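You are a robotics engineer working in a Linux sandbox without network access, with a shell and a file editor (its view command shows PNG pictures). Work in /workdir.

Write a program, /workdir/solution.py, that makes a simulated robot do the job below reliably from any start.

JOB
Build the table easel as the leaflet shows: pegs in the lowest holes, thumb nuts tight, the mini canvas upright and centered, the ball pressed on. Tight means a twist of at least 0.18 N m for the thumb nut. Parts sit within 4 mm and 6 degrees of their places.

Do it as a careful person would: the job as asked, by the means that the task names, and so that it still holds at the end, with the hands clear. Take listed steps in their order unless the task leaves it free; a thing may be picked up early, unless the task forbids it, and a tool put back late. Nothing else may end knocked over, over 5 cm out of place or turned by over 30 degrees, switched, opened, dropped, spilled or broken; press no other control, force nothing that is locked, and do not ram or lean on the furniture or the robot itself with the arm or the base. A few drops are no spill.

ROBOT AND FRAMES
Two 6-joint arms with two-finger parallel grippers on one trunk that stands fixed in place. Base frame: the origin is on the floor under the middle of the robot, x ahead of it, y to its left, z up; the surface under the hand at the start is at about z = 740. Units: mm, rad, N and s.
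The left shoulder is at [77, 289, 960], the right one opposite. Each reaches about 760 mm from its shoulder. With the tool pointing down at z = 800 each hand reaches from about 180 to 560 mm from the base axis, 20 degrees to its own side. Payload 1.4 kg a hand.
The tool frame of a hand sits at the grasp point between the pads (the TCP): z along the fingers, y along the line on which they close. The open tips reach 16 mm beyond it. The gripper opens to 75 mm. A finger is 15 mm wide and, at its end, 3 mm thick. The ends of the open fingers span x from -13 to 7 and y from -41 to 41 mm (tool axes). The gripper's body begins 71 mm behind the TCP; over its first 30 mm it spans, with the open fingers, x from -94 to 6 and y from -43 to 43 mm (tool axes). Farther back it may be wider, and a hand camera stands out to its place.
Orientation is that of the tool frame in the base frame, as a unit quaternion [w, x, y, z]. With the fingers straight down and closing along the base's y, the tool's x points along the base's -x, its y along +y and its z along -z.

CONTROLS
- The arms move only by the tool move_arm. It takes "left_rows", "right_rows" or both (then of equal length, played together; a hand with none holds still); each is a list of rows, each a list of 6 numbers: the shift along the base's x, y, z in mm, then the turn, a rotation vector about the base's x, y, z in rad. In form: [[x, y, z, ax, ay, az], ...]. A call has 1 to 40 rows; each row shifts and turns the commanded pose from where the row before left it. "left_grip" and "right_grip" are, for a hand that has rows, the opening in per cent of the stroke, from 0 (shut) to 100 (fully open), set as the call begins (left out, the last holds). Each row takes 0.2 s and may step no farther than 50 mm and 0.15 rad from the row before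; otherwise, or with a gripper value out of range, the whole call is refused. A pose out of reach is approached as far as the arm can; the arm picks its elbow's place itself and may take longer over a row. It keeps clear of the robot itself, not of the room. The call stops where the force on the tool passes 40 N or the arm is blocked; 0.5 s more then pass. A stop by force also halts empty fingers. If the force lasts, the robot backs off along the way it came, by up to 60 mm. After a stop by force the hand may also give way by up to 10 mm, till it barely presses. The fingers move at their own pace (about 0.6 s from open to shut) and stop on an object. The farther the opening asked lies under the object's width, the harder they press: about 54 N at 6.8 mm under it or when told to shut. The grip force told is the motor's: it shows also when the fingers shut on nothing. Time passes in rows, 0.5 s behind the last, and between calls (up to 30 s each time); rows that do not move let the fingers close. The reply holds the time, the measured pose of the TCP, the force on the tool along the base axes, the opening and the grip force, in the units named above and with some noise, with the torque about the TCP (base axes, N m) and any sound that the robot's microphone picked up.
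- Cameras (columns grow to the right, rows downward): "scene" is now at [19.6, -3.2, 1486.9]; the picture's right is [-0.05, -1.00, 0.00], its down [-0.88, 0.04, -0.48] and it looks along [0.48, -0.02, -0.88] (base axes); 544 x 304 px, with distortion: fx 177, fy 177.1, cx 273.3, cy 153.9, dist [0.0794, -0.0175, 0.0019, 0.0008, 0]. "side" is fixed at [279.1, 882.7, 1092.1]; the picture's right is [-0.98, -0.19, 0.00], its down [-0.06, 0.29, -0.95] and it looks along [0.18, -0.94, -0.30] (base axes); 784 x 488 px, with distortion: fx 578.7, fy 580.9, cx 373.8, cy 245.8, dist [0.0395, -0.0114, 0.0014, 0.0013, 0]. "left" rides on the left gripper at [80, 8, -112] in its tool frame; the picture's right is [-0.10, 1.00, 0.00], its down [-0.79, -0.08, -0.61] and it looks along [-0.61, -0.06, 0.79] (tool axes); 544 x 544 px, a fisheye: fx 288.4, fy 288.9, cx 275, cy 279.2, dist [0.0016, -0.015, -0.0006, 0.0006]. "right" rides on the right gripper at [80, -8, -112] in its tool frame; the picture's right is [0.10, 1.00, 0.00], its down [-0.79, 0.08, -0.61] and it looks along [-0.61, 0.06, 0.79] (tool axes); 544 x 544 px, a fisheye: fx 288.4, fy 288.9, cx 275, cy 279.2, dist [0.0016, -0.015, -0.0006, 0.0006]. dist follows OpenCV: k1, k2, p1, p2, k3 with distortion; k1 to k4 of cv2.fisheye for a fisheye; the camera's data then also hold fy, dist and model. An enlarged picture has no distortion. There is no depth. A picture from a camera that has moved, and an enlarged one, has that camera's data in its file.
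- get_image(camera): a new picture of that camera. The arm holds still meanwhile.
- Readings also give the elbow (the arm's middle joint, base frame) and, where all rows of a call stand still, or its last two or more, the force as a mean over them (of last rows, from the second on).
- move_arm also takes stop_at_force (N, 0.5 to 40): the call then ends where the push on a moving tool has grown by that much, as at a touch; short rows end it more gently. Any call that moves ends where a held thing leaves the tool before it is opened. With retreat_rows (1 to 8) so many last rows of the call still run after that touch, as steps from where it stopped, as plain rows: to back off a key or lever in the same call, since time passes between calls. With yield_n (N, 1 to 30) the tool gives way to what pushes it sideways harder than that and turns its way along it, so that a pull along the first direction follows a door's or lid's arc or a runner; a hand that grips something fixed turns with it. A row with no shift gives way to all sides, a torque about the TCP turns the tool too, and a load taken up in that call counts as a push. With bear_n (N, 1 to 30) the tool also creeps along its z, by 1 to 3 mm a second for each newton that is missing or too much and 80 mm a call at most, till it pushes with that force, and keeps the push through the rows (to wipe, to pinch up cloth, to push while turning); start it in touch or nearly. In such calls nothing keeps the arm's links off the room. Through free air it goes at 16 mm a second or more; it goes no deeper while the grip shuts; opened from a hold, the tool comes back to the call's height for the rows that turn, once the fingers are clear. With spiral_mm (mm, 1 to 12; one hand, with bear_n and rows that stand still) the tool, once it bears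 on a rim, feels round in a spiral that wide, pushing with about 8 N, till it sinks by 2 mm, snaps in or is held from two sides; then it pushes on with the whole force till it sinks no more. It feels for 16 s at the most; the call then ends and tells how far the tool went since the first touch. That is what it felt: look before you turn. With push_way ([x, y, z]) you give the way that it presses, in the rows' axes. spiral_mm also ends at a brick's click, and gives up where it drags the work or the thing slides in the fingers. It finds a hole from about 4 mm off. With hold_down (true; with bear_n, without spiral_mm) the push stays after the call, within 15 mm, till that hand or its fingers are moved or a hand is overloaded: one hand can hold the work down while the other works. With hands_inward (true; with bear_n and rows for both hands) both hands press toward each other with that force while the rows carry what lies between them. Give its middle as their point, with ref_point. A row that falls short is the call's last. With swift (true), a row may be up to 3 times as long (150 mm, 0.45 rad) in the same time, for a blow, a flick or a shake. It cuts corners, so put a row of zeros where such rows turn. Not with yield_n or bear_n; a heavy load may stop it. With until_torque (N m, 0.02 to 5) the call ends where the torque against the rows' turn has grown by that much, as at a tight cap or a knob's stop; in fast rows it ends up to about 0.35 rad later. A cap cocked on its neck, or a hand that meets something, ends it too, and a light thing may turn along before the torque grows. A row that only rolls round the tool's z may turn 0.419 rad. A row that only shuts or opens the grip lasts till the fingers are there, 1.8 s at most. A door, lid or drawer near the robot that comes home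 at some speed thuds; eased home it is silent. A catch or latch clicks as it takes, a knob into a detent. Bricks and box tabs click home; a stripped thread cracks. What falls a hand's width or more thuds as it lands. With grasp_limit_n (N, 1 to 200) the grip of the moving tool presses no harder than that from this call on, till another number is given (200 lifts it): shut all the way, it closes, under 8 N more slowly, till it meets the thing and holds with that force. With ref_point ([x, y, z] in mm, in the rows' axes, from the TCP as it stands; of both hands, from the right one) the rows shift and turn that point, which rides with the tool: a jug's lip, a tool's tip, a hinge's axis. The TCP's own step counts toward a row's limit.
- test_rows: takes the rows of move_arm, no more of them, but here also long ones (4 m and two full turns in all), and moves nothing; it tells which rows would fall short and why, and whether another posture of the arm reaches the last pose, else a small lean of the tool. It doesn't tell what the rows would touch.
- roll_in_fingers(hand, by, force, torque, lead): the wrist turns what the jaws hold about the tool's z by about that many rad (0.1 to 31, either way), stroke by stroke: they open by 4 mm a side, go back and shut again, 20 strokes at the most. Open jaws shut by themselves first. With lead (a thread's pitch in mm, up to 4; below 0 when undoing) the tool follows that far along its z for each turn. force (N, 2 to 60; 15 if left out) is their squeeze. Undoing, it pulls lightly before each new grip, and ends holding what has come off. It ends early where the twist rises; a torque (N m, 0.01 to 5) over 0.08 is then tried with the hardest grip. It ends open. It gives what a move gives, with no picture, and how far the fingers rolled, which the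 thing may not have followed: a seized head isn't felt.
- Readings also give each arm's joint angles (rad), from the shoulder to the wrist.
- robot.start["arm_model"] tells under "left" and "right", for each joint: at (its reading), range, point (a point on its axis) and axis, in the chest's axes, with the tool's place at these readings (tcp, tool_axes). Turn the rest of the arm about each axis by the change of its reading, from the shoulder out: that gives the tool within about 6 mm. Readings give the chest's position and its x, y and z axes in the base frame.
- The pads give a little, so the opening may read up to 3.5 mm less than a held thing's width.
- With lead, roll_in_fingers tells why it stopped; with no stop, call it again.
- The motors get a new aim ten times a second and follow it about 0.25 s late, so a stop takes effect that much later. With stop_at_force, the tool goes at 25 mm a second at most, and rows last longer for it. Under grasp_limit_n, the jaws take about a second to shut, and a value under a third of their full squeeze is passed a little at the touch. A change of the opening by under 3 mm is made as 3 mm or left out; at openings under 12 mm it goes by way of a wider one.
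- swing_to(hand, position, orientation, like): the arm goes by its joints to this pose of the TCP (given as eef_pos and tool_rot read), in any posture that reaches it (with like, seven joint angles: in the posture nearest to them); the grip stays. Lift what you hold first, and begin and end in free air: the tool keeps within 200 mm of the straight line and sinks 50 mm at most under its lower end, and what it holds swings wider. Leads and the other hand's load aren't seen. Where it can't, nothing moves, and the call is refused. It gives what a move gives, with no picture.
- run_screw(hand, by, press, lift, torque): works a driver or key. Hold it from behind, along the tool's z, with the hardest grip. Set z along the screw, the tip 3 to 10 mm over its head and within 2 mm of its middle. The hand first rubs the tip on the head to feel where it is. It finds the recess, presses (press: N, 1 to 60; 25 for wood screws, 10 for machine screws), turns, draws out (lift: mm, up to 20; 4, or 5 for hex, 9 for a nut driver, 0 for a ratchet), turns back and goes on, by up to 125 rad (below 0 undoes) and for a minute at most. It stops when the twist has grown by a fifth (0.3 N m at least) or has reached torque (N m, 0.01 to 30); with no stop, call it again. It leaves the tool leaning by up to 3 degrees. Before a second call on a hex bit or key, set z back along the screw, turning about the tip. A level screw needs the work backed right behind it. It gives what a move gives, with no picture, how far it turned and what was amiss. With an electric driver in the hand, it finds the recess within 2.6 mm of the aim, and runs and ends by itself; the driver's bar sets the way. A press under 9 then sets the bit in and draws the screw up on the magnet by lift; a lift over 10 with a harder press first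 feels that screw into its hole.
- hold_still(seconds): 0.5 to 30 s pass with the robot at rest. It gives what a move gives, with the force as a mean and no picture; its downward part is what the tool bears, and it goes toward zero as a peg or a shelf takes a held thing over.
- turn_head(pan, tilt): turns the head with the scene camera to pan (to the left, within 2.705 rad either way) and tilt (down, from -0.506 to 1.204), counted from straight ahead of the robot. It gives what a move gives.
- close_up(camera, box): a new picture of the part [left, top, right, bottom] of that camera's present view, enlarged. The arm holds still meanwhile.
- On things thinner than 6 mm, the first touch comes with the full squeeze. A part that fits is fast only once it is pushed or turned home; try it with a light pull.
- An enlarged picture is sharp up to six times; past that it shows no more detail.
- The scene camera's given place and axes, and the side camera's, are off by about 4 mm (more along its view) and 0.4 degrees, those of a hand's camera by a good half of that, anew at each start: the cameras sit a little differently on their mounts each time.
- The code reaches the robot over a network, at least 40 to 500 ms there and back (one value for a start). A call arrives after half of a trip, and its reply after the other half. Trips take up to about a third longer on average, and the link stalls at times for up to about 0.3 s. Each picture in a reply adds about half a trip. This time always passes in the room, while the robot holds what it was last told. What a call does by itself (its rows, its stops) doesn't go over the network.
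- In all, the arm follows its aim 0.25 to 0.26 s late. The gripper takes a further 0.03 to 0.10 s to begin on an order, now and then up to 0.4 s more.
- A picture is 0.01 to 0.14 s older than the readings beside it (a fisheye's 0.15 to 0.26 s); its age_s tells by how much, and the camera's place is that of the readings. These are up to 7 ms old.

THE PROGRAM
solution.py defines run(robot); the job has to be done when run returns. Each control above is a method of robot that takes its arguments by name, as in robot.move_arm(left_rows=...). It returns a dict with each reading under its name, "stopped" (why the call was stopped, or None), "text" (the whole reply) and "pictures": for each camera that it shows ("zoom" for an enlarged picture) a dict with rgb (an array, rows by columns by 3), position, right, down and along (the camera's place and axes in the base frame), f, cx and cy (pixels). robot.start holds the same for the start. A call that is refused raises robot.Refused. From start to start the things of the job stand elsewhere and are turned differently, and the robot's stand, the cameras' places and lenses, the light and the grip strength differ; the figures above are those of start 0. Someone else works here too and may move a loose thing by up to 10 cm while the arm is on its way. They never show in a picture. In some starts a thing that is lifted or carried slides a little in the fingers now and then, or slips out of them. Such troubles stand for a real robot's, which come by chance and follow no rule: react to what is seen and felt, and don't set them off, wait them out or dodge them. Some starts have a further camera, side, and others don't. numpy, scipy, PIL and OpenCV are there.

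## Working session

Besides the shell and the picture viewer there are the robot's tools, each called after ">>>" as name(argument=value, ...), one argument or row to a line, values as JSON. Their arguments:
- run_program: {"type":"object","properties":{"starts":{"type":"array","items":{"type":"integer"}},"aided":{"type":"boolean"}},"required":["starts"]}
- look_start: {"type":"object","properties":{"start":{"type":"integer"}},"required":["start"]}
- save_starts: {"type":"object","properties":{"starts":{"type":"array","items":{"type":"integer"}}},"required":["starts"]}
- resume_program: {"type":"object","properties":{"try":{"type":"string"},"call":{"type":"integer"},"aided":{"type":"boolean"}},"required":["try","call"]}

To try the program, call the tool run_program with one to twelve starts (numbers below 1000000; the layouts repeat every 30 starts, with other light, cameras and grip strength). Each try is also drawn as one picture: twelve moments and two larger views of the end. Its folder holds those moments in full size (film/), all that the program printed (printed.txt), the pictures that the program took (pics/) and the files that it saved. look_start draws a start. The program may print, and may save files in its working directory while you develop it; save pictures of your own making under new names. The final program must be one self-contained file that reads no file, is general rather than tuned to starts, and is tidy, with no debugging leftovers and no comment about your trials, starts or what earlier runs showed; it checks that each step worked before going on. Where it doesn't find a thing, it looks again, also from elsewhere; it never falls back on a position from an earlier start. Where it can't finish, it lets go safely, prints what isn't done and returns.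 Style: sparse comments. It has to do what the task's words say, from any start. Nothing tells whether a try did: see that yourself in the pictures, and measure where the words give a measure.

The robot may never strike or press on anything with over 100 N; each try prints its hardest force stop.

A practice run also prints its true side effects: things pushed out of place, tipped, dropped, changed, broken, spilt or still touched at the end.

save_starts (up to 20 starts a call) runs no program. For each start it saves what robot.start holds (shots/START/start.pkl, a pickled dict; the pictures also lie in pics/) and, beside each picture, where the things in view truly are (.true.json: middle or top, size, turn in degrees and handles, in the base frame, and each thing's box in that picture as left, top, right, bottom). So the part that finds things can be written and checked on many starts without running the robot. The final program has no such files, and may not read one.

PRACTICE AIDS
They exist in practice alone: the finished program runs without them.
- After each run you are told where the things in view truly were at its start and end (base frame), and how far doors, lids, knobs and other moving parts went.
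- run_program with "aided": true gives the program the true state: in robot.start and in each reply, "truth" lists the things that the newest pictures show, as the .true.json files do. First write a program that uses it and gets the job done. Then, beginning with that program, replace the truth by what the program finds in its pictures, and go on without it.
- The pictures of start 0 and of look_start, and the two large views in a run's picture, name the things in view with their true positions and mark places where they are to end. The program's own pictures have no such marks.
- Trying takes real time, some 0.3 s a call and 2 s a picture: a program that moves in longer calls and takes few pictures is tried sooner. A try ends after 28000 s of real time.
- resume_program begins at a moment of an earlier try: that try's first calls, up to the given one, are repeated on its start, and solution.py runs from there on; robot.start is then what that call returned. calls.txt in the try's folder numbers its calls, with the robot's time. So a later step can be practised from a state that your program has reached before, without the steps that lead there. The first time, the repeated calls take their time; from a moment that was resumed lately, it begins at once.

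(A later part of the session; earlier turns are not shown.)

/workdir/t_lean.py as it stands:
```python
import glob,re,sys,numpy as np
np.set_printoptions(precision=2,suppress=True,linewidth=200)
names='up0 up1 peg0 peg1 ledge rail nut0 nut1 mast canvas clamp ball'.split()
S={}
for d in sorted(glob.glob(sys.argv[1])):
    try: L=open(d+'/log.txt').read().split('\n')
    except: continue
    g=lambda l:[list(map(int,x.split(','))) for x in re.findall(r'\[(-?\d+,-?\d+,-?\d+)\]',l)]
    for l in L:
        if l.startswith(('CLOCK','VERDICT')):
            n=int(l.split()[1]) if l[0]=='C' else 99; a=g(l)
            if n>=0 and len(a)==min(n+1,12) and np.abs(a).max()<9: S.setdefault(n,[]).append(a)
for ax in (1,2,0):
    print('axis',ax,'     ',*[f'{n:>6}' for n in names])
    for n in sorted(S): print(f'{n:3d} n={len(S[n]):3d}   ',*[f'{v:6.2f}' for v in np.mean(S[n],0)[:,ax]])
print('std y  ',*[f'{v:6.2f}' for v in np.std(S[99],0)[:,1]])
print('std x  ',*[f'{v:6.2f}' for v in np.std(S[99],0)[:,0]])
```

```bash
cd /workdir && cat src/l_mate.py | head -230; for f in x2[5-9].py x30.py; do echo "== $f"; head -30 $f; done
```

```text
# ---------------------------------------------------------------- putting parts together

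RIVALS = (0, 3, 6, 9, 12)


class Fitter(Handler):
    def __init__(self, robot):
        super().__init__(robot)
        self.seated, self.fastened, self.steady = {}, set(), set()
        self.eye = self.site = self.at_seat = None

    def beam(self):
        return self.base().world() @ BEAM

    def guide(self, seat):
        """The beam's frame as the parts that carry this seat hand it on."""
        def via(kind, side=0):
            host = next(s for s in self.seated if s.kind == kind and s.side == side)
            return self.seated[host].world() @ inv(host.poses[0])

        beam = self.beam()
        if seat.kind == "peg":
            return via("upright", seat.side)
        if seat.kind == "nut":
            T = via("upright", seat.side)
            to_hole = apply(inv(T) @ via("rail"), seat.lead) - seat.lead
            return T @ shift(*to_hole - np.clip(to_hole, -0.6, 0.6) * (1, 1, 0))
        if seat.kind in ("ledge", "rail"):
            z = seat.lead[2] + seat.mouths[0]
            a, b = (apply(via("upright", i), (x, 0, z)) for i, x in enumerate((-SOCKET_X, SOCKET_X)))
            up, splay = unit((a + b) / 2 - beam[:3, 3]), norm(b - a) / 2 - SOCKET_X
            return frame((a + b) / 2 - z * up, up, np.cross(up, b - a)) @ shift(np.sign(seat.lead[0]) * splay)
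        if seat.kind == "mast":
            return frame(beam[:3, 3], apply(via("rail"), (0, 0, 135)) - beam[:3, 3], beam[:3, 1])
        if seat.kind == "canvas":
            return beam @ shift(*(apply(inv(beam) @ via("ledge"), seat.lead) - seat.lead) * (0.5, 1, 1))
        return beam if seat.kind == "upright" else via("mast")

    def way_out(self, seat):
        return self.guide(seat)[:3, :3] @ seat.out

    def tool_at(self, arm, seat, P, height, aside=np.zeros(3)):
        return self.guide(seat) @ moved(P, seat.out * height + aside) @ inv(arm.held.local())

    def offset(self, thing, seat, P):
        """How far the part's leading point is from its seat, and the part's turn, in the beam's axes."""
        now = inv(self.guide(seat)) @ thing.world() @ inv(P)
        return np.r_[apply(now, seat.lead) - seat.lead, rotvec(now[:3, :3])]

    def height(self, seat):
        return self.offset(self.seated[seat], seat, seat.poses[0])[:3] @ seat.out

    def settle(self, seat, height=None, reach=0):
        """Hangs a seated part on the base with the play of its joint; a given height is only a guess."""
        thing, base, P = self.seated[seat], self.base(), seat.poses[0]
        play, seen = np.array(seat.play, float), inv(base.world()) @ thing.world()
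        if height is not None:
            play[2] = 3
        if seat.kind == "canvas":
            P, play[0] = moved(P, self.offset(thing, seat, P)[0] * EX), max(play[0], reach / 3)
        thing.put(inv(base.world()) @ self.guide(seat) @ moved(P, seat.out * (height or 0)), base)
        thing.loosen(play, apply(inv(P), seat.lead)).start_at(seen)
        thing.x[2] *= height is None

    def find_vantage(self, eye, space, spot, line_of_sight, groups, screens, limbs, span):
        """Brings a hand's camera to where it sees each group of parts around a spot, across a line of sight."""
        q = self.viewpoints(eye, spot, 4000, 190, 330, 0.5)
        if not len(q):
            return False
        C = eye.links(q)[2] @ eye.lens.T
        rays = spot - C[:, :3, 3]
        far = norm(rays, axis=1)
        merit = norm(np.cross(rays, line_of_sight), axis=1) / far - far / 600 - 0.05 * np.abs(q - eye.q).max(1)
        order = np.argsort(-merit)[:400]
        order = order[space.gaps(q[order]) > 28][:60]
        marks = [np.vstack([apply(T, CLOUDS[kind]) for kind, T in group]) for group in groups]
        marks = [m[np.argsort(np.maximum(norm(m - spot, axis=1), 2 * span * self.rng.uniform(size=len(m))))[:50]]
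                 for m in marks]
        for i in order:
            own_fingers = Node(C[i] @ inv(eye.lens.T), shape=eye.fingers.shape)
            shares = [seen_share(C[i], m, screens + [own_fingers], limbs) for m in marks]
            merit[i] += 4 * min(0.4, *shares) + sum(shares) / 2
        for i in sorted(order, key=lambda i: -merit[i])[:4]:
            corners = self.space(eye).route(q[i], 22, 150)
            if corners:
                eye.follow(corners)
                log("eye", len(q), len(order), round(merit[i], 2), round(far[i]), rays[i] / far[i], line_of_sight)
                return True
        return False

    def easel(self):
        return [self.base(), *self.seated.values()]

    def post_eye(self, arm, seat, P, height):
        """Lets the other hand's camera watch the joint from aside."""
        eye, thing = self.other(arm), arm.held
        spot = apply(self.guide(seat), seat.lead + seat.out * height)
        tools = np.array([self.tool_at(arm, seat, P, h) for h in np.linspace(0, seat.travel + 20, 4)])
        at_work = self.tool_at(arm, seat, P, height + 4)
        stand_ins = [Node(T @ thing.local(), shape=thing.shape) for T in (*tools, at_work)]
        others = [t for t in self.things if t is not thing]
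        space = Space(eye, arm, others + stand_ins + self.fixtures, eye.gap, other_q=arm.joints(tools)[0])
        groups = [[(thing.kind, stand_ins[-1].T)], [(t.kind, t.world()) for t in self.easel()]]
        screens = others + stand_ins[-1:] + [Node(at_work, shape=s) for s in (arm.fingers.shape, HAND_BODY)]
        limbs = limb_balls(arm, *arm.links(arm.joints(at_work[None])[0])[:2])[0]
        line_of_sight = unit(spot - (at_work @ arm.lens.T)[:3, 3])
        found = self.find_vantage(eye, space, spot, line_of_sight, groups, screens, limbs, seat.span)
        self.eye = eye if found else None

    def dismiss_eye(self):
        if self.eye:
            self.park(self.eye)
        self.eye = None

    def watch(self, arm, seat, thing, height, reach, rivals=(), support=0.45):
        """Measures the part against the easel with the hands' cameras; rivals are other heights that it may be at."""
        def refit(guess):
            self.settle(seat, guess)
            return self.fit(views, targets, 3, 2)

        spot, arms = apply(self.guide(seat), seat.lead + seat.out * height), [a for a in (arm, self.eye) if a]
        wanted = np.r_[spot + max(62, seat.span + 5) * OCTAHEDRON, middle(thing) + max(20, seat.span) * OCTAHEDRON]
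        details = [spot + x * self.beam()[:3, 0] + 45 * OCTAHEDRON for x in seat.details]
        views, base = [a.snap(points) for a in arms for points in (wanted, *details)], self.base()
        before = [(t, t.local()) for t in (thing, *self.easel())]
        base.put(base.local(), play=lying_play(base.local(), reach / 3, reach / 6))
        for s, t in self.seated.items():
            if s in self.steady:
                t.loosen()
            else:
                self.settle(s, *((self.height(s), reach) if t is thing else ()))
        if thing is arm.held:
            self.hold(arm, thing.local(), reach / 6, reach / 2 if seat.kind == "canvas" and self.eye else 0)
        targets = list(dict.fromkeys([thing, *self.easel()]))
        fit = self.fit(views, targets, reach)
        if rivals:
            guesses = [self.height(seat)] + [h for h in rivals if abs(h - self.height(seat)) > 2]
            likeness = [refit(h).likeness(thing) + 0.04 * (h == guesses[0]) for h in guesses]
            log("   rivals", np.array(guesses), np.array(likeness))
            fit = refit(guesses[np.argmax(likeness)])
        good = fit.quality(thing) > 0.4 and max(fit.quality(t) for t in targets[1:]) > 0.5
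        good = good and min(fit.support([thing]), fit.support(targets[1:])) > support
        log("   watch", seat.kind, round(fit.support([thing]), 2), round(fit.support(targets[1:]), 2), [(t.kind, round(float(fit.quality(t)), 2)) for t in targets], [a.tool.play @ a.tool.x / MM_DEG for a in arms])
        show(fit, views)
        if good:
            for t in targets:
                if t.x.size:
                    fit.keep(t)
            for a in arms:
                a.learn(fit, False)
            return fit.quality(thing)
        for node in fit.nodes:
            node.x[:] = 0
        for t, T in before:
            t.put(T, t.parent)
        return 0.0

    def sight(self, arm, seat, P, height, reach=5.0, aside=0):
        """How far the held part is beside its way in, and how far out from its seat; for the ledge, its worse end."""
        if not holds(arm):
            raise Trouble(f"the {seat.kind} has slipped")
        watch = partial(self.watch, arm, seat, arm.held, height)
        if not (watch(reach) or watch(3 * reach, support=0) or self.find_hold(arm) and watch(reach, support=0)):
            raise Trouble(f"the {seat.kind} can't be made out at the easel")
        d = self.offset(arm.held, seat, P)
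        log(" sight", d / MM_DEG, "at", height, arm.force)
        out = d[:3] @ seat.out
        tilt, swing = SOCKET_X * np.abs(d[4:]) * (seat.kind == "ledge")
        return norm(d[:3] - out * seat.out - aside) + swing, out + tilt

    def stir(self, arm, seat, P, height, aside, radius):
        """Circles the hand while it presses the part toward that height."""
        u, v = np.eye(3)[seat.out == 0]
        spiral = [math.sin(a / 4) * (math.cos(a) * u + math.sin(a) * v) for a in np.linspace(0, 4 * math.pi, 23)]
        arm.trace([self.tool_at(arm, seat, P, height, aside + radius * p) for p in spiral], trust=0)

    def stages(self, arm, seat, P):
        """The leading points that go in one after the other; the rail comes tilted and meets one stud at a time."""
        def tilted(x, angle):
            end = copy.copy(seat)
            end.lead, end.side, end.details = seat.lead + x * EX, int(x > 0), (0,)
            return end, shift(*end.lead) @ turn(EY, angle) @ shift(*-end.lead) @ P

        if seat.kind != "rail":
            return [(seat, P)]
        ways = [[tilted(x, k * 5 * DEG) for x in (k * SOCKET_X, -k * SOCKET_X)] for k in (-1, 1)]
        return max(ways, key=lambda way: arm.joints(self.tool_at(arm, *way[0], seat.travel))[1])

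    def size_up(self, arm, seat, P):
        """Holds the rail aside, so that the camera above it sees the studs; they stay so till they are touched."""
        runs = np.array([[self.tool_at(arm, seat, P, seat.travel + 17, y * s * EY) for s in (0, 0.5, 1)]
                         for y in (-55, 55)])
        q, room = arm.joints(runs)
        clear = np.minimum(200 * room, self.space(arm).gaps(q.reshape(-1, 6)).reshape(room.shape))[:, 1:].min(1)
        log("SIZE UP", clear)
        if clear.max() > 6:
            arm.slide(runs[clear.argmax(), 2])
            self.sight(arm, seat, P, seat.mouths[0])
            self.steady = set(self.seated)
            arm.slide(runs[0, 0])

    def enter(self, arm, seat, P, mouth, aside):
        """Lines the leading point up just before a mouth, moves on, and tells whether it went in."""
        arm.slide(self.tool_at(arm, seat, P, mouth + 4.5, aside), 5, 1, trust=0.6, stop_at_force=22)
        for height in (3, 2.2, 1.5):
            beside = self.sight(arm, seat, P, mouth, 5, aside)[0]
            if beside < seat.capture * (1.2 - height / 5):
                break
            if beside > seat.capture + 2.5 and height < 3:
                return False
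            arm.slide(self.tool_at(arm, seat, P, mouth + height, aside), 5, 1, trust=0.6)
        self.steady.discard(SEATS[seat.side])
        arm.slide(self.tool_at(arm, seat, P, mouth - 4, aside), 3, 1, trust=0.5, pushing=self.way_out(seat))
        if self.sight(arm, seat, P, mouth, 7)[1] < mouth - 2:
            return True
        log("STIR")
        self.stir(arm, seat, P, mouth - 5, aside, seat.capture + 1.5)
        return self.sight(arm, seat, P, mouth, 7)[1] < mouth - 2

    def thread(self, arm, seat, P, mouth):
        """Gets the held part's leading end into a mouth; the run-up takes the slack out of the joints."""
        stages = self.stages(arm, seat, P)
        for attempt in range(5):
            aside = rot(seat.out * 2.1 * attempt) @ EX * 0.9 * seat.capture * (attempt > 1)
            if seat.kind == "canvas":
                aside = (0, 2, -2, 4, -4)[attempt] * EY
            if seat.kind == "rail":
                self.size_up(arm, seat, P)
== x25.py
def compare(b):
    tr = [t for t in b.robot.get_image(camera='scene').get('truth', []) if t['name'] == 'mini canvas']
    log('TRUTH', [(t['centre'], t['yaw'], t['tilt']) for t in tr])
    for c in b.of_kind('canvas'):
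        log('MINE', middle(c), c.world()[:3, :3].round(2).tolist(), 'ERR', [gap_between(truth_pose(t), c.world()) / MM_DEG for t in tr])
def run(robot):
    b, more = load(robot, '062_start114/state_t742.pkl')
    b.free_hands(); b.survey(); compare(b); save('s', b)
    job(b, 9)
== x26.py
def run(robot):
    b, more = load(robot, '077_start308/state_t85.pkl')
    b.free_hands(); b.survey()
    job(b, -1, 3)
== x27.py
def run(robot):
    b, more = load(robot, '080_start334/state_12.pkl')
    seat = SEATS[11]
    arm, grip, _ = b.straddle(seat, 1)
    g = Gauge(b, b.other(arm))
    g('start'); g('again')
    way, back = b.way_out(seat), b.beam()[:3, 1]
    b.find_seated(arm, seat)
    arm.slide(b.knob_frame(seat) @ grip, 6, trust=0.4)
    lean = apply(b.guide(seat), seat.lead) - apply(b.beam(), seat.lead)
    upright = moved(arm.T, (lean @ way) * way - lean)
    log('LEAN', b.beam()[:3, :3].T @ lean)
    arm.play([STILL] * 8, 0, grasp_limit_n=6)
    g('gripped')
    for forward in (5, 10, 15, 20, 10, 6, 3):
        arm.slide(moved(upright, -forward * back), 2, trust=0)
        log("  drawn", b.beam()[:3, :3].T @ (arm.T - upright)[:3, 3], arm.gap, arm.force)
        g(f'fw {forward}')
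    arm.set_gap(KNOB_GAP, grasp_limit_n=200)
    g('released')
    for k in range(4):
        b.robot.hold_still(seconds=30); g('wait')
== x28.py
def run(robot):
    b, more = load(robot, '080_start334/state_6.pkl')
    job(b, 6, 7)
    g = Gauge(b, b.arms[0]); g('start')
    for k in (5, 6, 7): log('OFF', k, b.offset(b.seated[SEATS[k]], SEATS[k], SEATS[k].poses[0]) / MM_DEG)
== x29.py
def run(robot):
    b, more = load(robot, '080_start334/state_6.pkl')
    seat = SEATS[5]; rail = b.seated[seat]
    plan = b.direct_plan(seat, rail); arm = plan.arm; eye = b.other(arm)
    log('plan', arm.hand, plan.cost, plan.shut.round(2).tolist(), plan.gap)
    b.park(eye)
    b.go(arm, arm.joints(b.approach(rail.world() @ plan.shut)[2])[0], plan.gap)
    for step in (1, 0):
        b.find_seated(arm, seat)
        arm.slide(b.approach(rail.world() @ plan.shut)[step], 6, trust=0.4)
    beam = b.beam(); spot = apply(beam, (0, 0, 145))
    groups = [[('rail', rail.world())], [(t.kind, t.world()) for k, t in b.seated.items() if k.kind == 'upright']]
    log('vantage', b.find_vantage(eye, b.space(eye), spot, beam[:3, 1], groups, b.things + [arm.fingers, arm.body], np.zeros((0, 3)), 110))
    b.watch(eye, seat, rail, 0, 8); b.watch(eye, seat, rail, 0, 4)
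    log('view', beam[:3, :3].T @ unit(spot - eye.lens.world()[:3, 3]))
    R = beam[:3, :3]
    parts = [b.seated[SEATS[k]] for k in (5, 0, 1)]
    nodes = {t: Node(t.world(), shape=t.shape) for t in b.easel()}
    first, rows = [], []
    def g(tag):
        views = [eye.snap(apply(beam, (x, 0, 142)) + 25 * OCTAHEDRON) for x in (-65, 65)]
        eye.tool.put(eye.T)
        for n in nodes.values():
            own = n.T[:3, :3].T @ R
            n.put(n.local(), play=np.c_[np.r_[own[:, :2] * 2.5, np.zeros((3, 2))], np.r_[np.zeros(3), own[:, 0] * 0.3 * DEG], np.r_[np.zeros(3), own[:, 2] * 0.6 * DEG]])
        fit = Fit(views, list(nodes.values()), b.hands(), 5, 3)
        r = np.array([(R.T @ apply(nodes[parts[0]].world(), (x, 0, 16)))[1] for x in (-65, 65)])
        if (parts[0].world()[:3, 0] @ R[:, 0]) < 0: r = r[::-1]
        s = np.array([(R.T @ apply(nodes[t].world(), (0, 0, 166)))[1] for t in parts[1:]])
        if not first: first.append(s)
== x30.py
def rel(b, tag):
    rail = b.seated[SEATS[5]]; B = inv(b.beam()); out = []
    for i, x in enumerate((-65, 65)):
        hole = min((apply(B @ rail.world(), (k * 65, 0, 16)) for k in (-1, 1)), key=lambda p: abs(p[0] - x))
        stud = apply(B @ b.seated[SEATS[i]].world(), (0, 0, 164))
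        nut = apply(B @ b.seated[SEATS[6 + i]].world(), (0, 0, 7)) if SEATS[6 + i] in b.seated else stud
        out.append(f'hole {hole[1]:5.2f} h-stud {hole[1] - stud[1]:5.2f} h-nut {hole[1] - nut[1]:5.2f} z {nut[2] - hole[2] - 7:5.2f} |')
    log('REL', tag.ljust(8), *out, *[judge(b, k).lstrip('abcdefghijklmnopqrstuvwxyz') for k in (0, 1, 5, 6, 7)])
def spy_on(b):
    plain, nudge = b.find_seated, b.nudge_rail
    def fs(arm, seat, rivals=()):
        plain(arm, seat, rivals); rel(b, seat.kind)
    def nd(arm, seat, grip, span):
        nudge(arm, seat, grip, span); plain(arm, seat); rel(b, 'nudged')
    b.find_seated, b.nudge_rail = fs, nd
def run(robot):
    b, more = load(robot, '080_start334/state_6.pkl')
    spy_on(b); globals()['save'] = lambda *a, **k: None
    seat = SEATS[5]; rail = b.seated[seat]
    plan = b.direct_plan(seat, rail); arm = plan.arm
    b.park(b.other(arm))
    b.go(arm, arm.joints(b.approach(rail.world() @ plan.shut)[2])[0], plan.gap)
    for step in (1, 0):
        b.find_seated(arm, seat)
        arm.slide(b.approach(rail.world() @ plan.shut)[step], 6, trust=0.4)
    T = arm.T; back = b.beam()[:3, 1]
    b.find_seated(arm, seat)
    arm.slide(moved(T, -(plan.gap / 2 - 14.5 + 6) * back), 3, trust=0)
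    arm.slide(T, 3, trust=0); log('PUSHED')
    b.find_seated(arm, seat)
```

```bash
cd /workdir && ls -d runs/08[0-9]* runs/091* | tr '\n' ' '; echo; grep -l "GAUGE\|fw 15" runs/*/log.txt 2>/dev/null; cat xg.py; cat xall.py; cat x10.py; for d in $(grep -l "fw 15" runs/*/log.txt 2>/dev/null); do echo $d; grep -v "watch\|rivals" $d | cut -c1-200 | tail -40; done
```

```text
runs/080_start326 runs/080_start327 runs/080_start328 runs/080_start329 runs/080_start330 runs/080_start331 runs/080_start332 runs/080_start333 runs/080_start334 runs/080_start335 runs/081_start334 runs/082_start334 runs/083_start334 runs/084_start334 runs/085_start334 runs/086_start334 runs/087_start334 runs/088_start336 runs/088_start337 runs/088_start338 runs/088_start339 runs/088_start340 runs/088_start341 runs/088_start342 runs/088_start343 runs/088_start344 runs/088_start345 runs/089_start1020 runs/089_start1021 runs/089_start1022 runs/089_start1023 runs/089_start1024 runs/089_start1025 runs/089_start1026 runs/089_start1027 runs/089_start1028 runs/089_start1029 runs/091_start2016 runs/091_start2019 
runs/081_start334/log.txt
runs/082_start334/log.txt
runs/083_start334/log.txt
runs/084_start334/log.txt
class Gauge:
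    def __init__(s, b, eye, kinds=(11, 10, 9, 5, 6, 7, 4)):
        s.b, s.eye, s.kinds = b, eye, [k for k in kinds if SEATS[k] in b.seated]
        beam = b.beam(); spot = apply(beam, (0, 0, 140))
        groups = [[(t.kind, t.world()) for t in b.easel()], [(t.kind, t.world()) for k, t in b.seated.items() if k.kind in ('nut', 'rail')]]
        for k in range(4):
            ok = b.find_vantage(eye, b.space(eye), spot, beam[:3, 1], groups, b.things, np.zeros((0, 3)), 110)
            if ok: break
        seat = SEATS[5]
        b.watch(eye, seat, b.seated[seat], 0, 8); b.watch(eye, seat, b.seated[seat], 0, 4)
        s.R = b.beam()[:3, :3]
        s.nodes = {t: Node(t.world(), shape=t.shape) for t in b.easel()}
        s.first = None
        log('GAUGE', ok, s.R.T @ unit(spot - eye.lens.world()[:3, 3]))
    def __call__(s, tag):
        b = s.b
        shown = [b.base()] + [b.seated[SEATS[k]] for k in s.kinds]
        views = [s.eye.snap(np.vstack([middle(t) + 30 * OCTAHEDRON for t in shown[1:-1]])), s.eye.snap()]
        s.eye.tool.put(s.eye.T)
        for n in s.nodes.values():
            own = n.T[:3, :3].T @ s.R
            n.put(n.local(), play=np.c_[np.r_[own[:, :2] * 2.5, np.zeros((3, 2))], np.r_[np.zeros(3), own[:, 0] * 0.6 * DEG], np.r_[np.zeros(3), own[:, 2] * 0.6 * DEG]])
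        fit = Fit(views, list(s.nodes.values()), b.hands(), 5, 3)
        y = np.array([(s.R.T @ middle(s.nodes[t]))[1] for t in shown])
        s.first = y if s.first is None else s.first
        d = y - s.first; d[1:] -= d[0]
        log('G', tag.ljust(10), round(b.robot.last.get('time', 0)), ' '.join(f'{t.kind} {v:5.2f}' for t, v in zip(shown, d)), '|', *[judge(b, k).lstrip('abcdefghijklmnopqrstuvwxyz') for k in (5, 6, 7, 11)])
        if tag in ('start', 'fw 20'): show(fit, views)
def run(robot):
    job(Builder(Spy(robot)), -4)
def job(b, first, last=99, back=True):
    t0 = time.time()
    try:
        for n, (name, step, attempts) in list(enumerate(b.building() + b.tidying() + b.checking(), -4))[first + 4:last + 5]:
            b.persist(name, step, attempts); save('p' if n == -2 else f'{n + 1}', b)
            log('CLOCK', n, name.split()[-1], round(time.time() - t0), round(time.process_time()), *[judge(b, k).lstrip('abcdefghijklmnopqrstuvwxyz') for k in range(min(n + 1, 12))])
        log('DONE', round(time.time() - t0), round(time.process_time()))
    except Exception:
        log('FAILED', traceback.format_exc())
    if not back: return
    b.stand_back()
    log('VERDICT', *[judge(b, n, n == 0) for n in range(12)])
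runs/083_start334/log.txt
STROKE right 7.499999999999999
     shown 1
 seated [ 0.46  0.65  2.1   0.01  0.08 -0.04]
     shown 2
 seated [ 0.33  0.24  1.9  -0.03  0.03  0.05]
eye 710 60 1.75 212 [ 0.84 -0.15 -0.53] [-0.27 -0.95 -0.17]
     shown 3
     shown 4
GAUGE True [-0.84  0.03 -0.54]
G start      0 base  0.00 ball  0.00 clamp  0.00 canvas  0.00 rail  0.00 nut  0.00 nut  0.00 ledge  0.00 | [-1,1,1] [0,0,1] [-1,1,1] [-1,4,-2]
     shown 5
G again      0 base -0.04 ball  0.02 clamp  0.02 canvas  0.02 rail  0.02 nut -0.74 nut  0.01 ledge -0.03 | [-1,1,1] [0,0,1] [-1,1,1] [-1,4,-2]
     shown 6
 seated [ 0.35  0.82  2.07  0.08  0.22 -0.57]
LEAN [0.39 3.01 0.1 ]
G gripped    0 base -0.17 ball  0.08 clamp  0.02 canvas  0.01 rail  0.05 nut -0.23 nut  0.07 ledge  0.19 | [-1,1,1] [0,0,1] [-1,1,1] [-1,4,-2]
  drawn [-0.03 -1.9  -0.18] 24.6 [-0.78 -1.2   0.49]
G fw 5       0 base -0.22 ball -4.23 clamp -3.16 canvas -1.34 rail -0.89 nut -2.09 nut -1.05 ledge -0.35 | [-1,0,1] [0,-1,1] [0,0,1] [-2,-1,-2]
  drawn [ 0.07 -5.25 -0.11] 24.6 [3.87 1.93 3.98]
G fw 10      0 base -0.27 ball -7.33 clamp -5.91 canvas -2.78 rail -2.74 nut -1.53 nut -2.99 ledge -0.72 | [-1,-2,0] [-1,-3,0] [-1,-2,0] [-2,-4,-1]
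  drawn [ 0.38 -8.61 -0.27] 24.6 [-0.03 -1.6   1.62]
G fw 15      0 base -0.33 ball -10.30 clamp -8.30 canvas -4.12 rail -4.49 nut -1.43 nut -4.87 ledge -0.34 | [-1,-3,1] [0,-5,1] [0,-3,0] [-1,-7,-2]
  drawn [  1.04 -11.21  -0.68] 24.6 [2.33 0.21 3.54]
G fw 20      0 base -0.42 ball -12.84 clamp -10.29 canvas -5.29 rail -5.90 nut -2.69 nut -6.44 ledge -0.73 | [-1,-5,1] [-1,-6,1] [0,-5,1] [-2,-9,-1]
     shown 7
  drawn [ 0.73 -5.67 -0.33] 24.6 [3.14 2.55 4.01]
G fw 10      0 base -0.38 ball -7.84 clamp -6.04 canvas -2.95 rail -2.93 nut -3.16 nut -3.20 ledge -0.47 | [-1,-2,0] [-1,-3,0] [-1,-2,0] [-1,-4,-1]
  drawn [ 1.03 -3.76 -0.47] 24.6 [3.82 3.3  3.96]
G fw 6       0 base -0.39 ball -5.58 clamp -4.09 canvas -1.88 rail -1.60 nut -1.78 nut -1.79 ledge -0.39 | [-1,-1,0] [-1,-2,0] [0,-1,1] [-2,-2,-2]
  drawn [ 0.39 -1.85 -0.48] 24.6 [2.74 2.69 3.15]
G fw 3       0 base -0.44 ball -4.29 clamp -2.93 canvas -1.19 rail -0.75 nut -2.51 nut -0.90 ledge -0.36 | [-1,0,1] [0,-1,1] [0,0,1] [-1,0,-2]
G released   0 base -0.46 ball  0.11 clamp  0.41 canvas  0.41 rail  0.22 nut -2.46 nut  0.19 ledge  0.61 | [-1,1,1] [0,0,1] [-1,1,1] [-1,4,-2]
G wait       0 base -0.67 ball -0.07 clamp  0.44 canvas  0.46 rail  0.18 nut -0.29 nut  0.21 ledge  0.73 | [-1,1,1] [0,0,1] [-1,1,1] [-1,4,-2]
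G wait       0 base -0.76 ball -0.12 clamp  0.46 canvas  0.47 rail  0.23 nut  1.77 nut  0.24 ledge  0.55 | [-1,1,1] [0,0,1] [-1,1,1] [-1,4,-2]
G wait       0 base -0.83 ball -0.22 clamp  0.51 canvas  0.41 rail  0.30 nut  0.91 nut  0.26 ledge  0.14 | [-1,1,1] [0,0,1] [-1,1,1] [-1,4,-2]
G wait       0 base -0.80 ball -0.27 clamp  0.56 canvas  0.27 rail  0.26 nut  3.73 nut  0.24 ledge -0.00 | [-1,1,1] [0,0,1] [-1,1,1] [-1,4,-2]
```

```bash
cd /workdir && for d in runs/08[3-8]*/ runs/091*/; do [ -f $d/log.txt ] && { echo $d; grep -h "REL\|LEAN\|drawn\|VERDICT\|NUDGE\|nudged" $d/log.txt | cut -c1-230; }; done | head -150
```

```text
runs/083_start334/
LEAN [0.39 3.01 0.1 ]
  drawn [-0.03 -1.9  -0.18] 24.6 [-0.78 -1.2   0.49]
  drawn [ 0.07 -5.25 -0.11] 24.6 [3.87 1.93 3.98]
  drawn [ 0.38 -8.61 -0.27] 24.6 [-0.03 -1.6   1.62]
  drawn [  1.04 -11.21  -0.68] 24.6 [2.33 0.21 3.54]
  drawn [ 0.73 -5.67 -0.33] 24.6 [3.14 2.55 4.01]
  drawn [ 1.03 -3.76 -0.47] 24.6 [3.82 3.3  3.96]
  drawn [ 0.39 -1.85 -0.48] 24.6 [2.74 2.69 3.15]
runs/084_start334/
  NUDGE 127.49999999999999 44.000000000000014 7.800000000000011
  nudged [-0.29  0.09  0.44] [-1.16 -1.83 -0.39]
  nudged [  0.27 -11.6   -0.06] [-2.99 -4.03 -1.04]
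  nudged [-0.07  1.08 -1.41] [3.07 3.54 0.67]
  nudged [0.24 0.22 9.52] [-0.04 -0.28 -1.12]
  NUDGE 127.49999999999999 44.000000000000014 7.800000000000004
  nudged [0.09 0.67 0.36] [1.37 1.01 1.09]
  nudged [  0.63 -11.04   0.66] [-2.35 -4.5  -1.77]
  nudged [-0.1   0.33 -1.44] [2.27 4.08 0.84]
  nudged [-0.6   0.39  9.56] [ 0.12  0.6  -1.84]
VERDICT upright[1,0,0] upright[1,0,0] peg[0,-1,0] peg[0,-2,-1] ledge[-1,0,-1] rail[1,2,1] nut[0,1,0] nut[1,0,0] mast[185,-466,-226] canvas[-107,-467,-162] clamp[-240,163,-200] ball[-155,85,-255]
runs/085_start334/
runs/086_start334/
REL rail     hole  0.12 h-stud  0.86 h-nut  0.86 z -9.59 | hole  0.20 h-stud  0.30 h-nut  0.30 z -9.52 | [0,1,0] [0,0,0] [0,2,1] [6,159,-158] [-124,159,-158]
REL rail     hole  0.42 h-stud  0.93 h-nut  0.93 z -9.78 | hole  0.62 h-stud  0.43 h-nut  0.43 z -9.45 | [0,1,0] [0,0,0] [0,2,1] [6,159,-158] [-124,159,-158]
REL rail     hole  0.34 h-stud  0.90 h-nut  0.90 z -10.09 | hole  0.65 h-stud  0.38 h-nut  0.38 z -9.56 | [0,1,0] [0,0,0] [0,2,1] [6,159,-158] [-124,159,-158]
REL rail     hole -1.68 h-stud -0.88 h-nut -0.88 z -10.14 | hole -1.37 h-stud -1.05 h-nut -1.05 z -9.55 | [0,0,0] [0,0,0] [0,0,1] [6,159,-158] [-124,159,-158]
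runs/087_start334/
REL rail     hole  0.22 h-stud  0.99 h-nut  0.99 z -9.74 | hole  0.35 h-stud  0.36 h-nut  0.36 z -9.46 | [0,1,0] [0,0,0] [0,2,1] [6,159,-158] [-124,159,-158]
REL rail     hole  0.35 h-stud  0.88 h-nut  0.88 z -9.90 | hole  0.65 h-stud  0.41 h-nut  0.41 z -9.31 | [0,1,0] [0,0,0] [0,2,1] [6,159,-158] [-124,159,-158]
REL rail     hole  0.09 h-stud  0.91 h-nut  0.91 z -10.21 | hole  0.38 h-stud  0.39 h-nut  0.39 z -9.58 | [0,1,0] [0,0,0] [0,2,1] [6,159,-158] [-124,159,-158]
REL rail     hole -1.62 h-stud -0.91 h-nut -0.91 z -10.19 | hole -1.07 h-stud -0.98 h-nut -0.98 z -9.57 | [0,0,0] [0,0,0] [0,0,1] [6,159,-158] [-124,159,-158]
REL nut      hole  1.91 h-stud -0.08 h-nut -0.21 z  6.15 | hole -0.72 h-stud -0.72 h-nut -0.72 z -8.04 | [0,1,0] [0,0,0] [1,1,1] [0,3,7] [-130,3,7]
REL nut      hole  1.78 h-stud -0.95 h-nut -1.18 z  7.56 | hole -0.40 h-stud  0.38 h-nut  0.38 z -8.16 | [0,1,0] [0,0,0] [1,1,1] [0,3,7] [-130,3,7]
REL nut      hole  1.82 h-stud -1.22 h-nut -0.74 z  7.12 | hole -0.96 h-stud -0.06 h-nut -0.06 z -8.12 | [0,1,0] [0,0,0] [1,1,1] [0,3,7] [-130,3,7]
REL nut      hole  1.32 h-stud -1.11 h-nut -0.08 z  5.84 | hole  0.07 h-stud  1.13 h-nut  1.13 z -8.07 | [1,1,0] [0,0,0] [-1,1,1] [1,1,5] [-129,1,5]
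REL nut      hole  1.30 h-stud -0.86 h-nut -0.12 z  4.61 | hole  0.12 h-stud  1.15 h-nut  1.15 z -8.08 | [0,1,0] [0,0,0] [0,2,1] [1,1,4] [-129,1,4]
REL nut      hole  1.13 h-stud -0.85 h-nut  0.23 z  3.09 | hole  0.34 h-stud  1.17 h-nut  1.17 z -8.20 | [1,1,0] [0,0,0] [-1,1,1] [1,1,3] [-129,1,3]
REL nut      hole  0.76 h-stud -0.85 h-nut  0.13 z  1.90 | hole  0.19 h-stud  1.03 h-nut  1.03 z -8.21 | [0,1,0] [0,0,0] [-1,1,1] [1,1,2] [-129,1,2]
REL nut      hole  1.31 h-stud -0.62 h-nut -0.84 z  1.40 | hole  1.84 h-stud  1.71 h-nut  1.71 z -8.18 | [0,1,0] [0,1,0] [0,4,0] [0,2,0] [-130,2,0]
  NUDGE 127.49999999999999 44.000000000000014 7.800000000000001
  nudged [ 0.26 -0.25  1.31] [ 0.16 -0.46  0.76]
  nudged [  0.08 -12.09  -0.53] [ 0.66  0.41 -0.03]
  nudged [ 0.41  0.05 -1.56] [4.46 4.31 1.03]
  nudged [-0.62 -0.48  9.54] [-0.11  0.15 -2.03]
REL nudged   hole  1.09 h-stud -0.93 h-nut -0.54 z  1.17 | hole  1.55 h-stud  1.27 h-nut  1.27 z -7.99 | [0,1,0] [0,1,0] [0,4,1] [1,2,1] [-129,2,1]
REL nut      hole  1.11 h-stud -0.89 h-nut -0.33 z  0.96 | hole  1.89 h-stud  1.38 h-nut  1.38 z -7.98 | [0,1,0] [0,1,0] [0,4,0] [0,2,0] [-130,2,0]
REL nut      hole  0.25 h-stud -1.00 h-nut  0.10 z  0.76 | hole -0.50 h-stud -0.75 h-nut -0.75 z -8.09 | [0,1,0] [0,1,0] [-1,1,1] [0,1,1] [-130,1,1]
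REL nut      hole  1.64 h-stud  1.89 h-nut  0.92 z -0.20 | hole  2.70 h-stud  1.05 h-nut  0.51 z  6.21 | [0,1,0] [0,1,0] [0,4,0] [0,2,0] [1,3,7]
REL nut      hole  0.66 h-stud  0.66 h-nut -0.37 z  0.58 | hole  2.95 h-stud  0.86 h-nut  0.28 z  6.59 | [0,1,0] [0,1,0] [0,4,0] [0,2,0] [1,3,7]
REL nut      hole  0.32 h-stud  0.32 h-nut  0.25 z -0.11 | hole  2.74 h-stud  0.68 h-nut  0.02 z  6.90 | [0,1,0] [0,1,0] [0,4,0] [0,2,0] [1,3,7]
REL nut      hole -0.17 h-stud -0.17 h-nut -0.17 z -0.13 | hole  2.78 h-stud  0.01 h-nut  0.16 z  5.18 | [0,1,0] [0,1,0] [0,4,0] [1,4,0] [1,4,6]
REL nut      hole -1.02 h-stud -1.02 h-nut -1.02 z  0.03 | hole  1.59 h-stud -0.07 h-nut  0.32 z  4.08 | [0,1,0] [1,0,0] [0,2,1] [0,1,0] [1,1,4]
REL nut      hole -1.04 h-stud -1.04 h-nut -0.61 z -0.07 | hole  1.40 h-stud -0.17 h-nut  0.42 z  2.68 | [0,1,0] [1,0,0] [0,2,1] [0,1,1] [1,1,3]
REL nut      hole -0.84 h-stud -0.84 h-nut -0.40 z  0.01 | hole  1.42 h-stud -0.09 h-nut  0.41 z  1.29 | [0,1,0] [1,0,0] [0,2,1] [0,1,1] [0,1,1]
REL nut      hole -1.32 h-stud -1.32 h-nut -1.08 z -0.08 | hole  1.09 h-stud -0.12 h-nut  0.52 z  0.51 | [0,0,0] [0,0,0] [-2,1,1] [-1,1,1] [0,0,1]
  NUDGE 127.49999999999999 44.000000000000014 7.800000000000004
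  nudged [0.32 0.34 0.27] [ 0.3  -0.56  0.78]
  nudged [  0.52 -10.13  -0.41] [-2.42 -4.17 -1.41]
  nudged [ 0.53  0.81 -1.79] [2.   3.44 0.48]
  nudged [0.45 0.93 8.93] [-0.63  0.47 -1.04]
REL nudged   hole -0.77 h-stud -0.77 h-nut -0.04 z -0.01 | hole -0.50 h-stud -2.25 h-nut -1.40 z  0.77 | [0,0,0] [0,0,0] [-1,0,1] [-1,1,1] [0,0,1]
REL nut      hole -1.39 h-stud -1.39 h-nut -1.22 z  0.22 | hole  0.27 h-stud -1.21 h-nut -0.67 z  0.37 | [-1,1,0] [0,0,0] [0,1,1] [-1,1,1] [0,0,1]
REL nut      hole -1.41 h-stud -1.41 h-nut -0.62 z -0.10 | hole  0.22 h-stud -1.28 h-nut -0.43 z  0.12 | [-1,1,0] [0,0,0] [0,1,1] [-1,1,1] [0,0,1]
runs/088_start336/
  NUDGE 0.0 49.22104768880206 9.035341363165475
  nudged [0.05 0.8  1.62] [0.31 0.3  0.95]
  nudged [  0.2  -12.86  -0.19] [-4.05  3.62 -1.36]
  nudged [ 0.53  0.86 -0.44] [ 1.97 -2.09  0.15]
  nudged [0.78 0.77 9.71] [-0.4   0.32 -1.49]
  NUDGE 0.0 44.0 7.799999999999997
  nudged [-0.54  0.49  0.4 ] [ 2.3  -0.86  0.66]
  nudged [ -0.1  -11.26   1.32] [-6.23  2.71 -2.15]
  nudged [ 0.78  1.21 -0.31] [ 5.09 -1.86  1.21]
  nudged [ 0.27 -0.17 11.07] [-1.28  0.6  -1.14]
  LEAN [-0.5   1.75  0.06]
  drawn [ -0.31 -10.02  -0.45] 24.9 [-4.42  2.8  -0.2 ]
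  drawn [ 0.54 -3.37 -0.29] 24.9 [-1.57  0.69  1.13]
VERDICT upright[0,1,0] upright[0,0,0] peg[0,-1,0] peg[0,-2,0] ledge[0,0,-1] rail[1,0,1] nut[1,1,1] nut[0,-1,1] mast[1,1,0] canvas[0,3,-1] clamp[1,3,-1] ball[0,3,-1]
runs/088_start337/
LEANS base [459.44 180.17 765.88] [0. 0. 1.] 0.0 2
  NUDGE 37.49999999999999 44.00000000000002 7.800000000000004
  nudged [ 0.22 -0.65  0.32] [ 0.59 -1.33  0.88]
  nudged [  0.25 -13.01   0.23] [ 2.35 -2.34  1.12]
  nudged [0.35 0.19 0.55] [-1.63  1.84 -0.62]
  nudged [ 0.18 -0.04 10.93] [-0.5   1.17 -0.43]
  NUDGE 119.99999999999999 44.000000000000014 7.800000000000004
  nudged [ 0.26  0.12 -0.13] [0.29 0.31 1.21]
  nudged [  0.37 -10.5   -0.08] [-1.79 -5.34 -1.5 ]
  nudged [ 0.36  0.63 -1.22] [2.24 4.54 1.16]
  nudged [-0.59  0.4  10.31] [-0.96 -1.1  -0.63]
  LEAN [ 0.76  2.64 -0.08]
  drawn [ 0.69 -9.38 -0.68] 24.8 [-3.06 -5.49  0.19]
  drawn [ 0.71 -2.27 -0.59] 24.8 [2.96 3.93 3.  ]
VERDICT upright[0,-1,0] upright[-1,1,0] peg[-1,-2,-1] peg[-1,-1,0] ledge[0,0,-1] rail[0,0,1] nut[0,0,1] nut[-1,1,1] mast[0,1,0] canvas[-1,2,-1] clamp[0,0,-2] ball[0,1,-1]
runs/088_start338/
  NUDGE 105.0 44.000000000000014 7.800000000000004
  nudged [1.98 1.21 0.45] [ 0.72 -0.3   0.97]
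  nudged [  1.88 -12.38  -0.29] [-3.11 -3.79 -1.56]
  nudged [2.53 0.46 0.18] [2.8  3.09 0.72]
  nudged [ 1.21  0.21 10.66] [-1.54 -1.2  -1.64]
  NUDGE 142.5 44.00000000000002 7.800000000000004
  nudged [0.15 0.39 1.23] [ 0.42 -0.32  1.22]
  nudged [  1.49 -10.2    0.98] [-1.62 -4.43 -1.3 ]
  nudged [ 1.7   0.16 -0.46] [1.96 3.24 0.66]
  nudged [-0.19  0.45 10.11] [-0.29  0.63 -1.9 ]
  LEAN [0.03 1.17 0.07]
  drawn [ 0.93 -9.76 -0.66] 24.8 [-2.94 -4.54 -0.04]
  drawn [ 0.11 -2.16 -0.4 ] 24.8 [2.43 2.58 3.66]
VERDICT upright[0,0,0] upright[0,1,0] peg[0,-1,0] peg[-1,-1,0] ledge[0,0,-1] rail[0,1,1] nut[0,0,1] nut[0,1,1] mast[0,2,0] canvas[0,2,-1] clamp[-1,2,-2] ball[-1,1,-1]
runs/088_start339/
  NUDGE 37.49999999999999 44.000000000000014 7.800000000000011
  nudged [ 0.1  -0.16  1.  ] [-1.25  0.12  0.2 ]
  nudged [ -0.12 -12.59  -0.18] [ 1.02 -1.21 -0.29]
  nudged [-0.58  0.23  1.12] [-2.72  2.29 -0.64]
  nudged [-0.41 -0.33 10.02] [ 0.03  0.63 -1.54]
  NUDGE 119.99999999999999 44.000000000000014 7.800000000000004
  nudged [ 0.46  1.34 -2.08] [1.77 2.06 1.65]
  nudged [ 0.95 -9.35 -0.27] [-3.27 -6.52 -1.93]
  nudged [ 0.3   0.78 -1.71] [2.88 5.28 1.03]
  nudged [-0.23  0.08  9.94] [-1.12 -1.19 -1.38]
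  LEAN [1.12 2.48 0.12]
  drawn [ -0.36 -10.07  -0.66] 24.6 [-3.16 -5.38  0.18]
  drawn [-0.45 -3.14 -0.22] 24.6 [3.36 3.02 3.87]
VERDICT upright[0,1,0] upright[0,0,0] peg[0,0,0] peg[0,-2,-1] ledge[-1,0,-1] rail[0,1,1] nut[0,1,1] nut[-1,1,1] mast[0,2,0] canvas[0,2,-1] clamp[-1,1,-2] ball[-1,1,-1]
runs/088_start340/
  NUDGE 119.99999999999999 44.000000000000014 7.800000000000011
  nudged [ 1.38 -0.66  0.5 ] [-0.11 -0.54  1.15]
  nudged [  0.16 -13.42   1.04] [-2.32 -3.65 -1.22]
  nudged [ 0.55 -0.97 -0.81] [2.1  3.63 0.69]
  nudged [-1.1  -2.1  10.18] [-1.45 -0.89 -1.18]
  NUDGE 112.49999999999999 44.000000000000014 7.800000000000004
  nudged [-0.24  0.96  1.04] [0.67 0.44 1.38]
  nudged [ -0.9  -10.7    1.29] [-1.69 -3.37 -1.14]
  nudged [-0.47  0.99 -1.02] [2.6  3.66 0.36]
  nudged [-0.86  1.42 11.15] [0.72 1.31 0.24]
  LEAN [-0.18  0.85  0.08]
  drawn [-0.22 -9.1  -0.27] 24.8 [-2.77 -4.74 -0.93]
  drawn [-0.84 -2.85 -0.43] 24.8 [2.74 2.86 3.97]
VERDICT upright[0,1,0] upright[0,1,0] peg[-1,-1,0] peg[-1,-1,0] ledge[0,0,-1] rail[0,1,1] nut[0,2,1] nut[0,1,1] mast[0,2,0] canvas[0,3,-1] clamp[0,2,-1] ball[1,2,-1]
runs/088_start341/
  NUDGE 119.99999999999999 44.000000000000014 7.800000000000004
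  nudged [ 0.14 -0.05  0.11] [-2.84 -3.09 -1.24]
  nudged [  0.48 -12.65   0.25] [-3.74 -4.2  -1.86]
  nudged [ 0.37  0.37 -0.86] [3.15 3.55 0.92]
  nudged [ 0.67 -0.37  9.39] [ 0.26  0.79 -0.95]
  NUDGE 135.0 44.00000000000001 7.800000000000004
  nudged [-0.13  0.78  0.88] [0.74 0.48 1.04]
  nudged [  0.21 -10.66   0.07] [-1.54 -4.35 -1.03]
  nudged [-0.06  0.62 -1.1 ] [1.44 3.8  0.18]
```

```bash
cd /workdir && echo 080 && python t_lean.py 'runs/080_*' | head -16 && echo 088 && python t_lean.py 'runs/088_*' | head -16; grep -n "def judge" -A28 dev_head.py; grep -n "def play" -A32 src/g_arm.py; grep -n "def trace" -A40 src/g_arm.py; grep -n "def set_gap" -A8 src/g_arm.py
```

```text
080
axis 1          up0    up1   peg0   peg1  ledge   rail   nut0   nut1   mast canvas  clamp   ball
  0 n= 10      1.70
  1 n= 10      1.90   1.50
  2 n= 10      2.10   1.70  -0.20
  3 n= 10      2.00   1.90  -0.30  -0.20
  4 n= 10      0.40   0.30  -1.00  -1.10  -0.50
  5 n= 10      1.10   0.80  -0.70  -0.90   0.20   1.40
  6 n= 10      0.70   1.10  -0.60  -0.70   0.20   2.20   1.20
  7 n= 10      0.70   0.80  -0.70  -1.40   0.00   1.90   1.10   0.90
  8 n= 10      0.70   1.10  -0.70  -1.40   0.10   2.30   1.20   1.30   2.50
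  9 n= 10      0.50   0.80  -1.10  -1.30   0.00   1.80   0.80   0.80   2.00   2.80
 10 n= 10      0.50   0.90  -1.00  -1.30   0.00   1.80   0.90   0.70   2.00   3.00   3.00
 11 n= 10      0.60   0.90  -1.10  -1.50   0.00   1.90   1.00   0.80   2.10   3.30   3.30   3.90
 12 n= 10      0.60   0.90  -1.10  -1.50   0.00   1.90   0.90   0.70   2.00   3.20   3.00   3.90
 13 n= 10      0.60   0.70  -1.10  -1.50   0.00   1.90   0.90   0.80   2.10   3.40   3.20   4.10
 14 n= 10      0.60   0.70  -1.10  -1.50   0.00   1.90   0.90   0.80   2.10   3.40   3.20   4.10
088
axis 1          up0    up1   peg0   peg1  ledge   rail   nut0   nut1   mast canvas  clamp   ball
  0 n= 10      1.10
  1 n= 10      1.40   2.00
  2 n= 10      2.10   2.00  -0.10
  3 n= 10      2.40   2.20   0.10   0.00
  4 n= 10      0.10   0.60  -1.00  -0.80   0.10
  5 n= 10      1.00   1.10  -0.70  -0.40   0.50   1.80
  6 n= 10      0.80   0.50  -0.90  -1.40   0.40   1.20   0.90
  7 n= 10      0.20   0.70  -1.40  -1.00   0.00   0.70   0.60   1.00
  8 n= 10      0.40   0.80  -1.30  -0.90   0.10   1.10   0.70   1.00   1.60
  9 n= 10      0.40   0.90  -1.20  -0.90   0.00   0.90   0.80   1.30   1.60   2.30
 10 n= 10      0.30   0.60  -1.30  -1.00  -0.10   0.80   0.40   0.80   1.40   2.20   1.70
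 11 n= 10      0.30   0.60  -1.30  -1.00   0.00   0.70   0.40   0.80   1.30   2.30   1.90   2.40
 12 n= 10      0.30   0.60  -1.40  -1.00  -0.10   0.70   0.40   0.80   1.20   2.30   2.00   2.20
 13 n= 10      0.50   0.80  -1.30  -1.00   0.00   0.90   0.60   1.10   1.40   2.60   2.20   2.20
 14 n= 10      0.50   0.80  -1.30  -1.00   0.00   0.90   0.60   1.10   1.40   2.60   2.20   2.20
71:def judge(b, n, fresh=False):
72-    if fresh and 'truth' in b.robot.start: b.robot.get_image(camera='scene')
73-    T = b.robot.known
74-    if 'easel base' not in T: return ''
75-    seat = SEATS[n]; t = T['easel base'][0]
76-    beam = truth_pose(t) @ BEAM
77-    want = apply(seat.poses[0], SHAPES[seat.kind].centre)
78-    c = [apply(inv(beam), t['centre']) - want for name, ts in T.items() if NAMES.get(name) == seat.kind for t in ts]
79-    return f"{seat.kind}{np.round(min(c, key=norm), 0).astype(int).tolist()}".replace(' ', '') if c else seat.kind + '?'
145:    def play(self, rows, gap=None, trust=0.15, pushing=None, **options):
146-        """Runs rows and tracks where the command brings the arm to rest.
147-
148-        trust is the weight of the last reading, which tells nothing along a direction of pushing.
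149-        """
150-        if gap is not None:
151-            options[self.hand + "_grip"] = float(np.clip(gap / 0.75, 0, 100))
152-        for i in range(0, len(rows), 40):
153-            reply = self.take(self.robot.move_arm(**{self.hand + "_rows": rows[i:i + 40]}, **options))
154-            if self.stopped or "bear_n" in options:
155-                self.lose_aim()
156-                return reply
157-            for row in rows[i:i + 40]:
158-                self.aim = stepped(self.aim, np.array(row))
159-        if trust and np.any(rows):
160-            self.aim_votes += 1
161-            d = gap_between(self.aim, self.read)
162-            if pushing is not None:
163-                d[:3] -= (d[:3] @ pushing) * pushing
164-            self.aim = stepped(self.aim, d * max(trust, 1 / self.aim_votes))
165-        return reply
166-
167-    def lose_aim(self):
168-        self.aim, self.aim_votes = self.read, 0
169-
170-    def follow(self, corners, gap=None):
171-        qs, last = [], self.q
172-        for q in corners:
173-            n = int(np.abs(q - last).max() / 0.07) + 2
174-            ease = np.linspace(0, 1, n + 1)[1:]
175-            qs += [last + (q - last) * (0.5 * t + 0.5 * t * t * (3 - 2 * t)) for t in ease] + [q]
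176-            last = q
177-        return self.play(self._rows(np.array(qs)) + [STILL], gap)
179:    def trace(self, poses, rest=2, wait=0, **options):
180-        """Moves through true tool poses, with rows of standing still before and after."""
181-        poses = np.array([stepped(P, -self._bias(q)) for P, q in zip(poses, self.joints(poses)[0])])
182-        q = self.joints(poses)[0]
183-        if "stop_at_force" in options:
184-            # The straighter the elbow, the larger the force that the joints' friction passes for.
185-            friction = 4 / math.sin((q[:, 2].min() - FORE_BEND) / 2)
186-            options["stop_at_force"] = max(options["stop_at_force"], friction)
187-        return self.play([STILL] * wait + self._rows(q) + [STILL] * rest, **options)
188-
189-    def slide(self, T, step=12.0, rest=2, **options):
190-        d = gap_between(self.T, T)
191-        return self.trace(line(self.T, T, int(max(norm(d[:3]), 300 * norm(d[3:])) / step) + 1)[1:], rest, **options)
192-
193-    def set_gap(self, gap, **options):
194-        return self.play([STILL] * 4, gap, **options)
193:    def set_gap(self, gap, **options):
194-        return self.play([STILL] * 4, gap, **options)
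```

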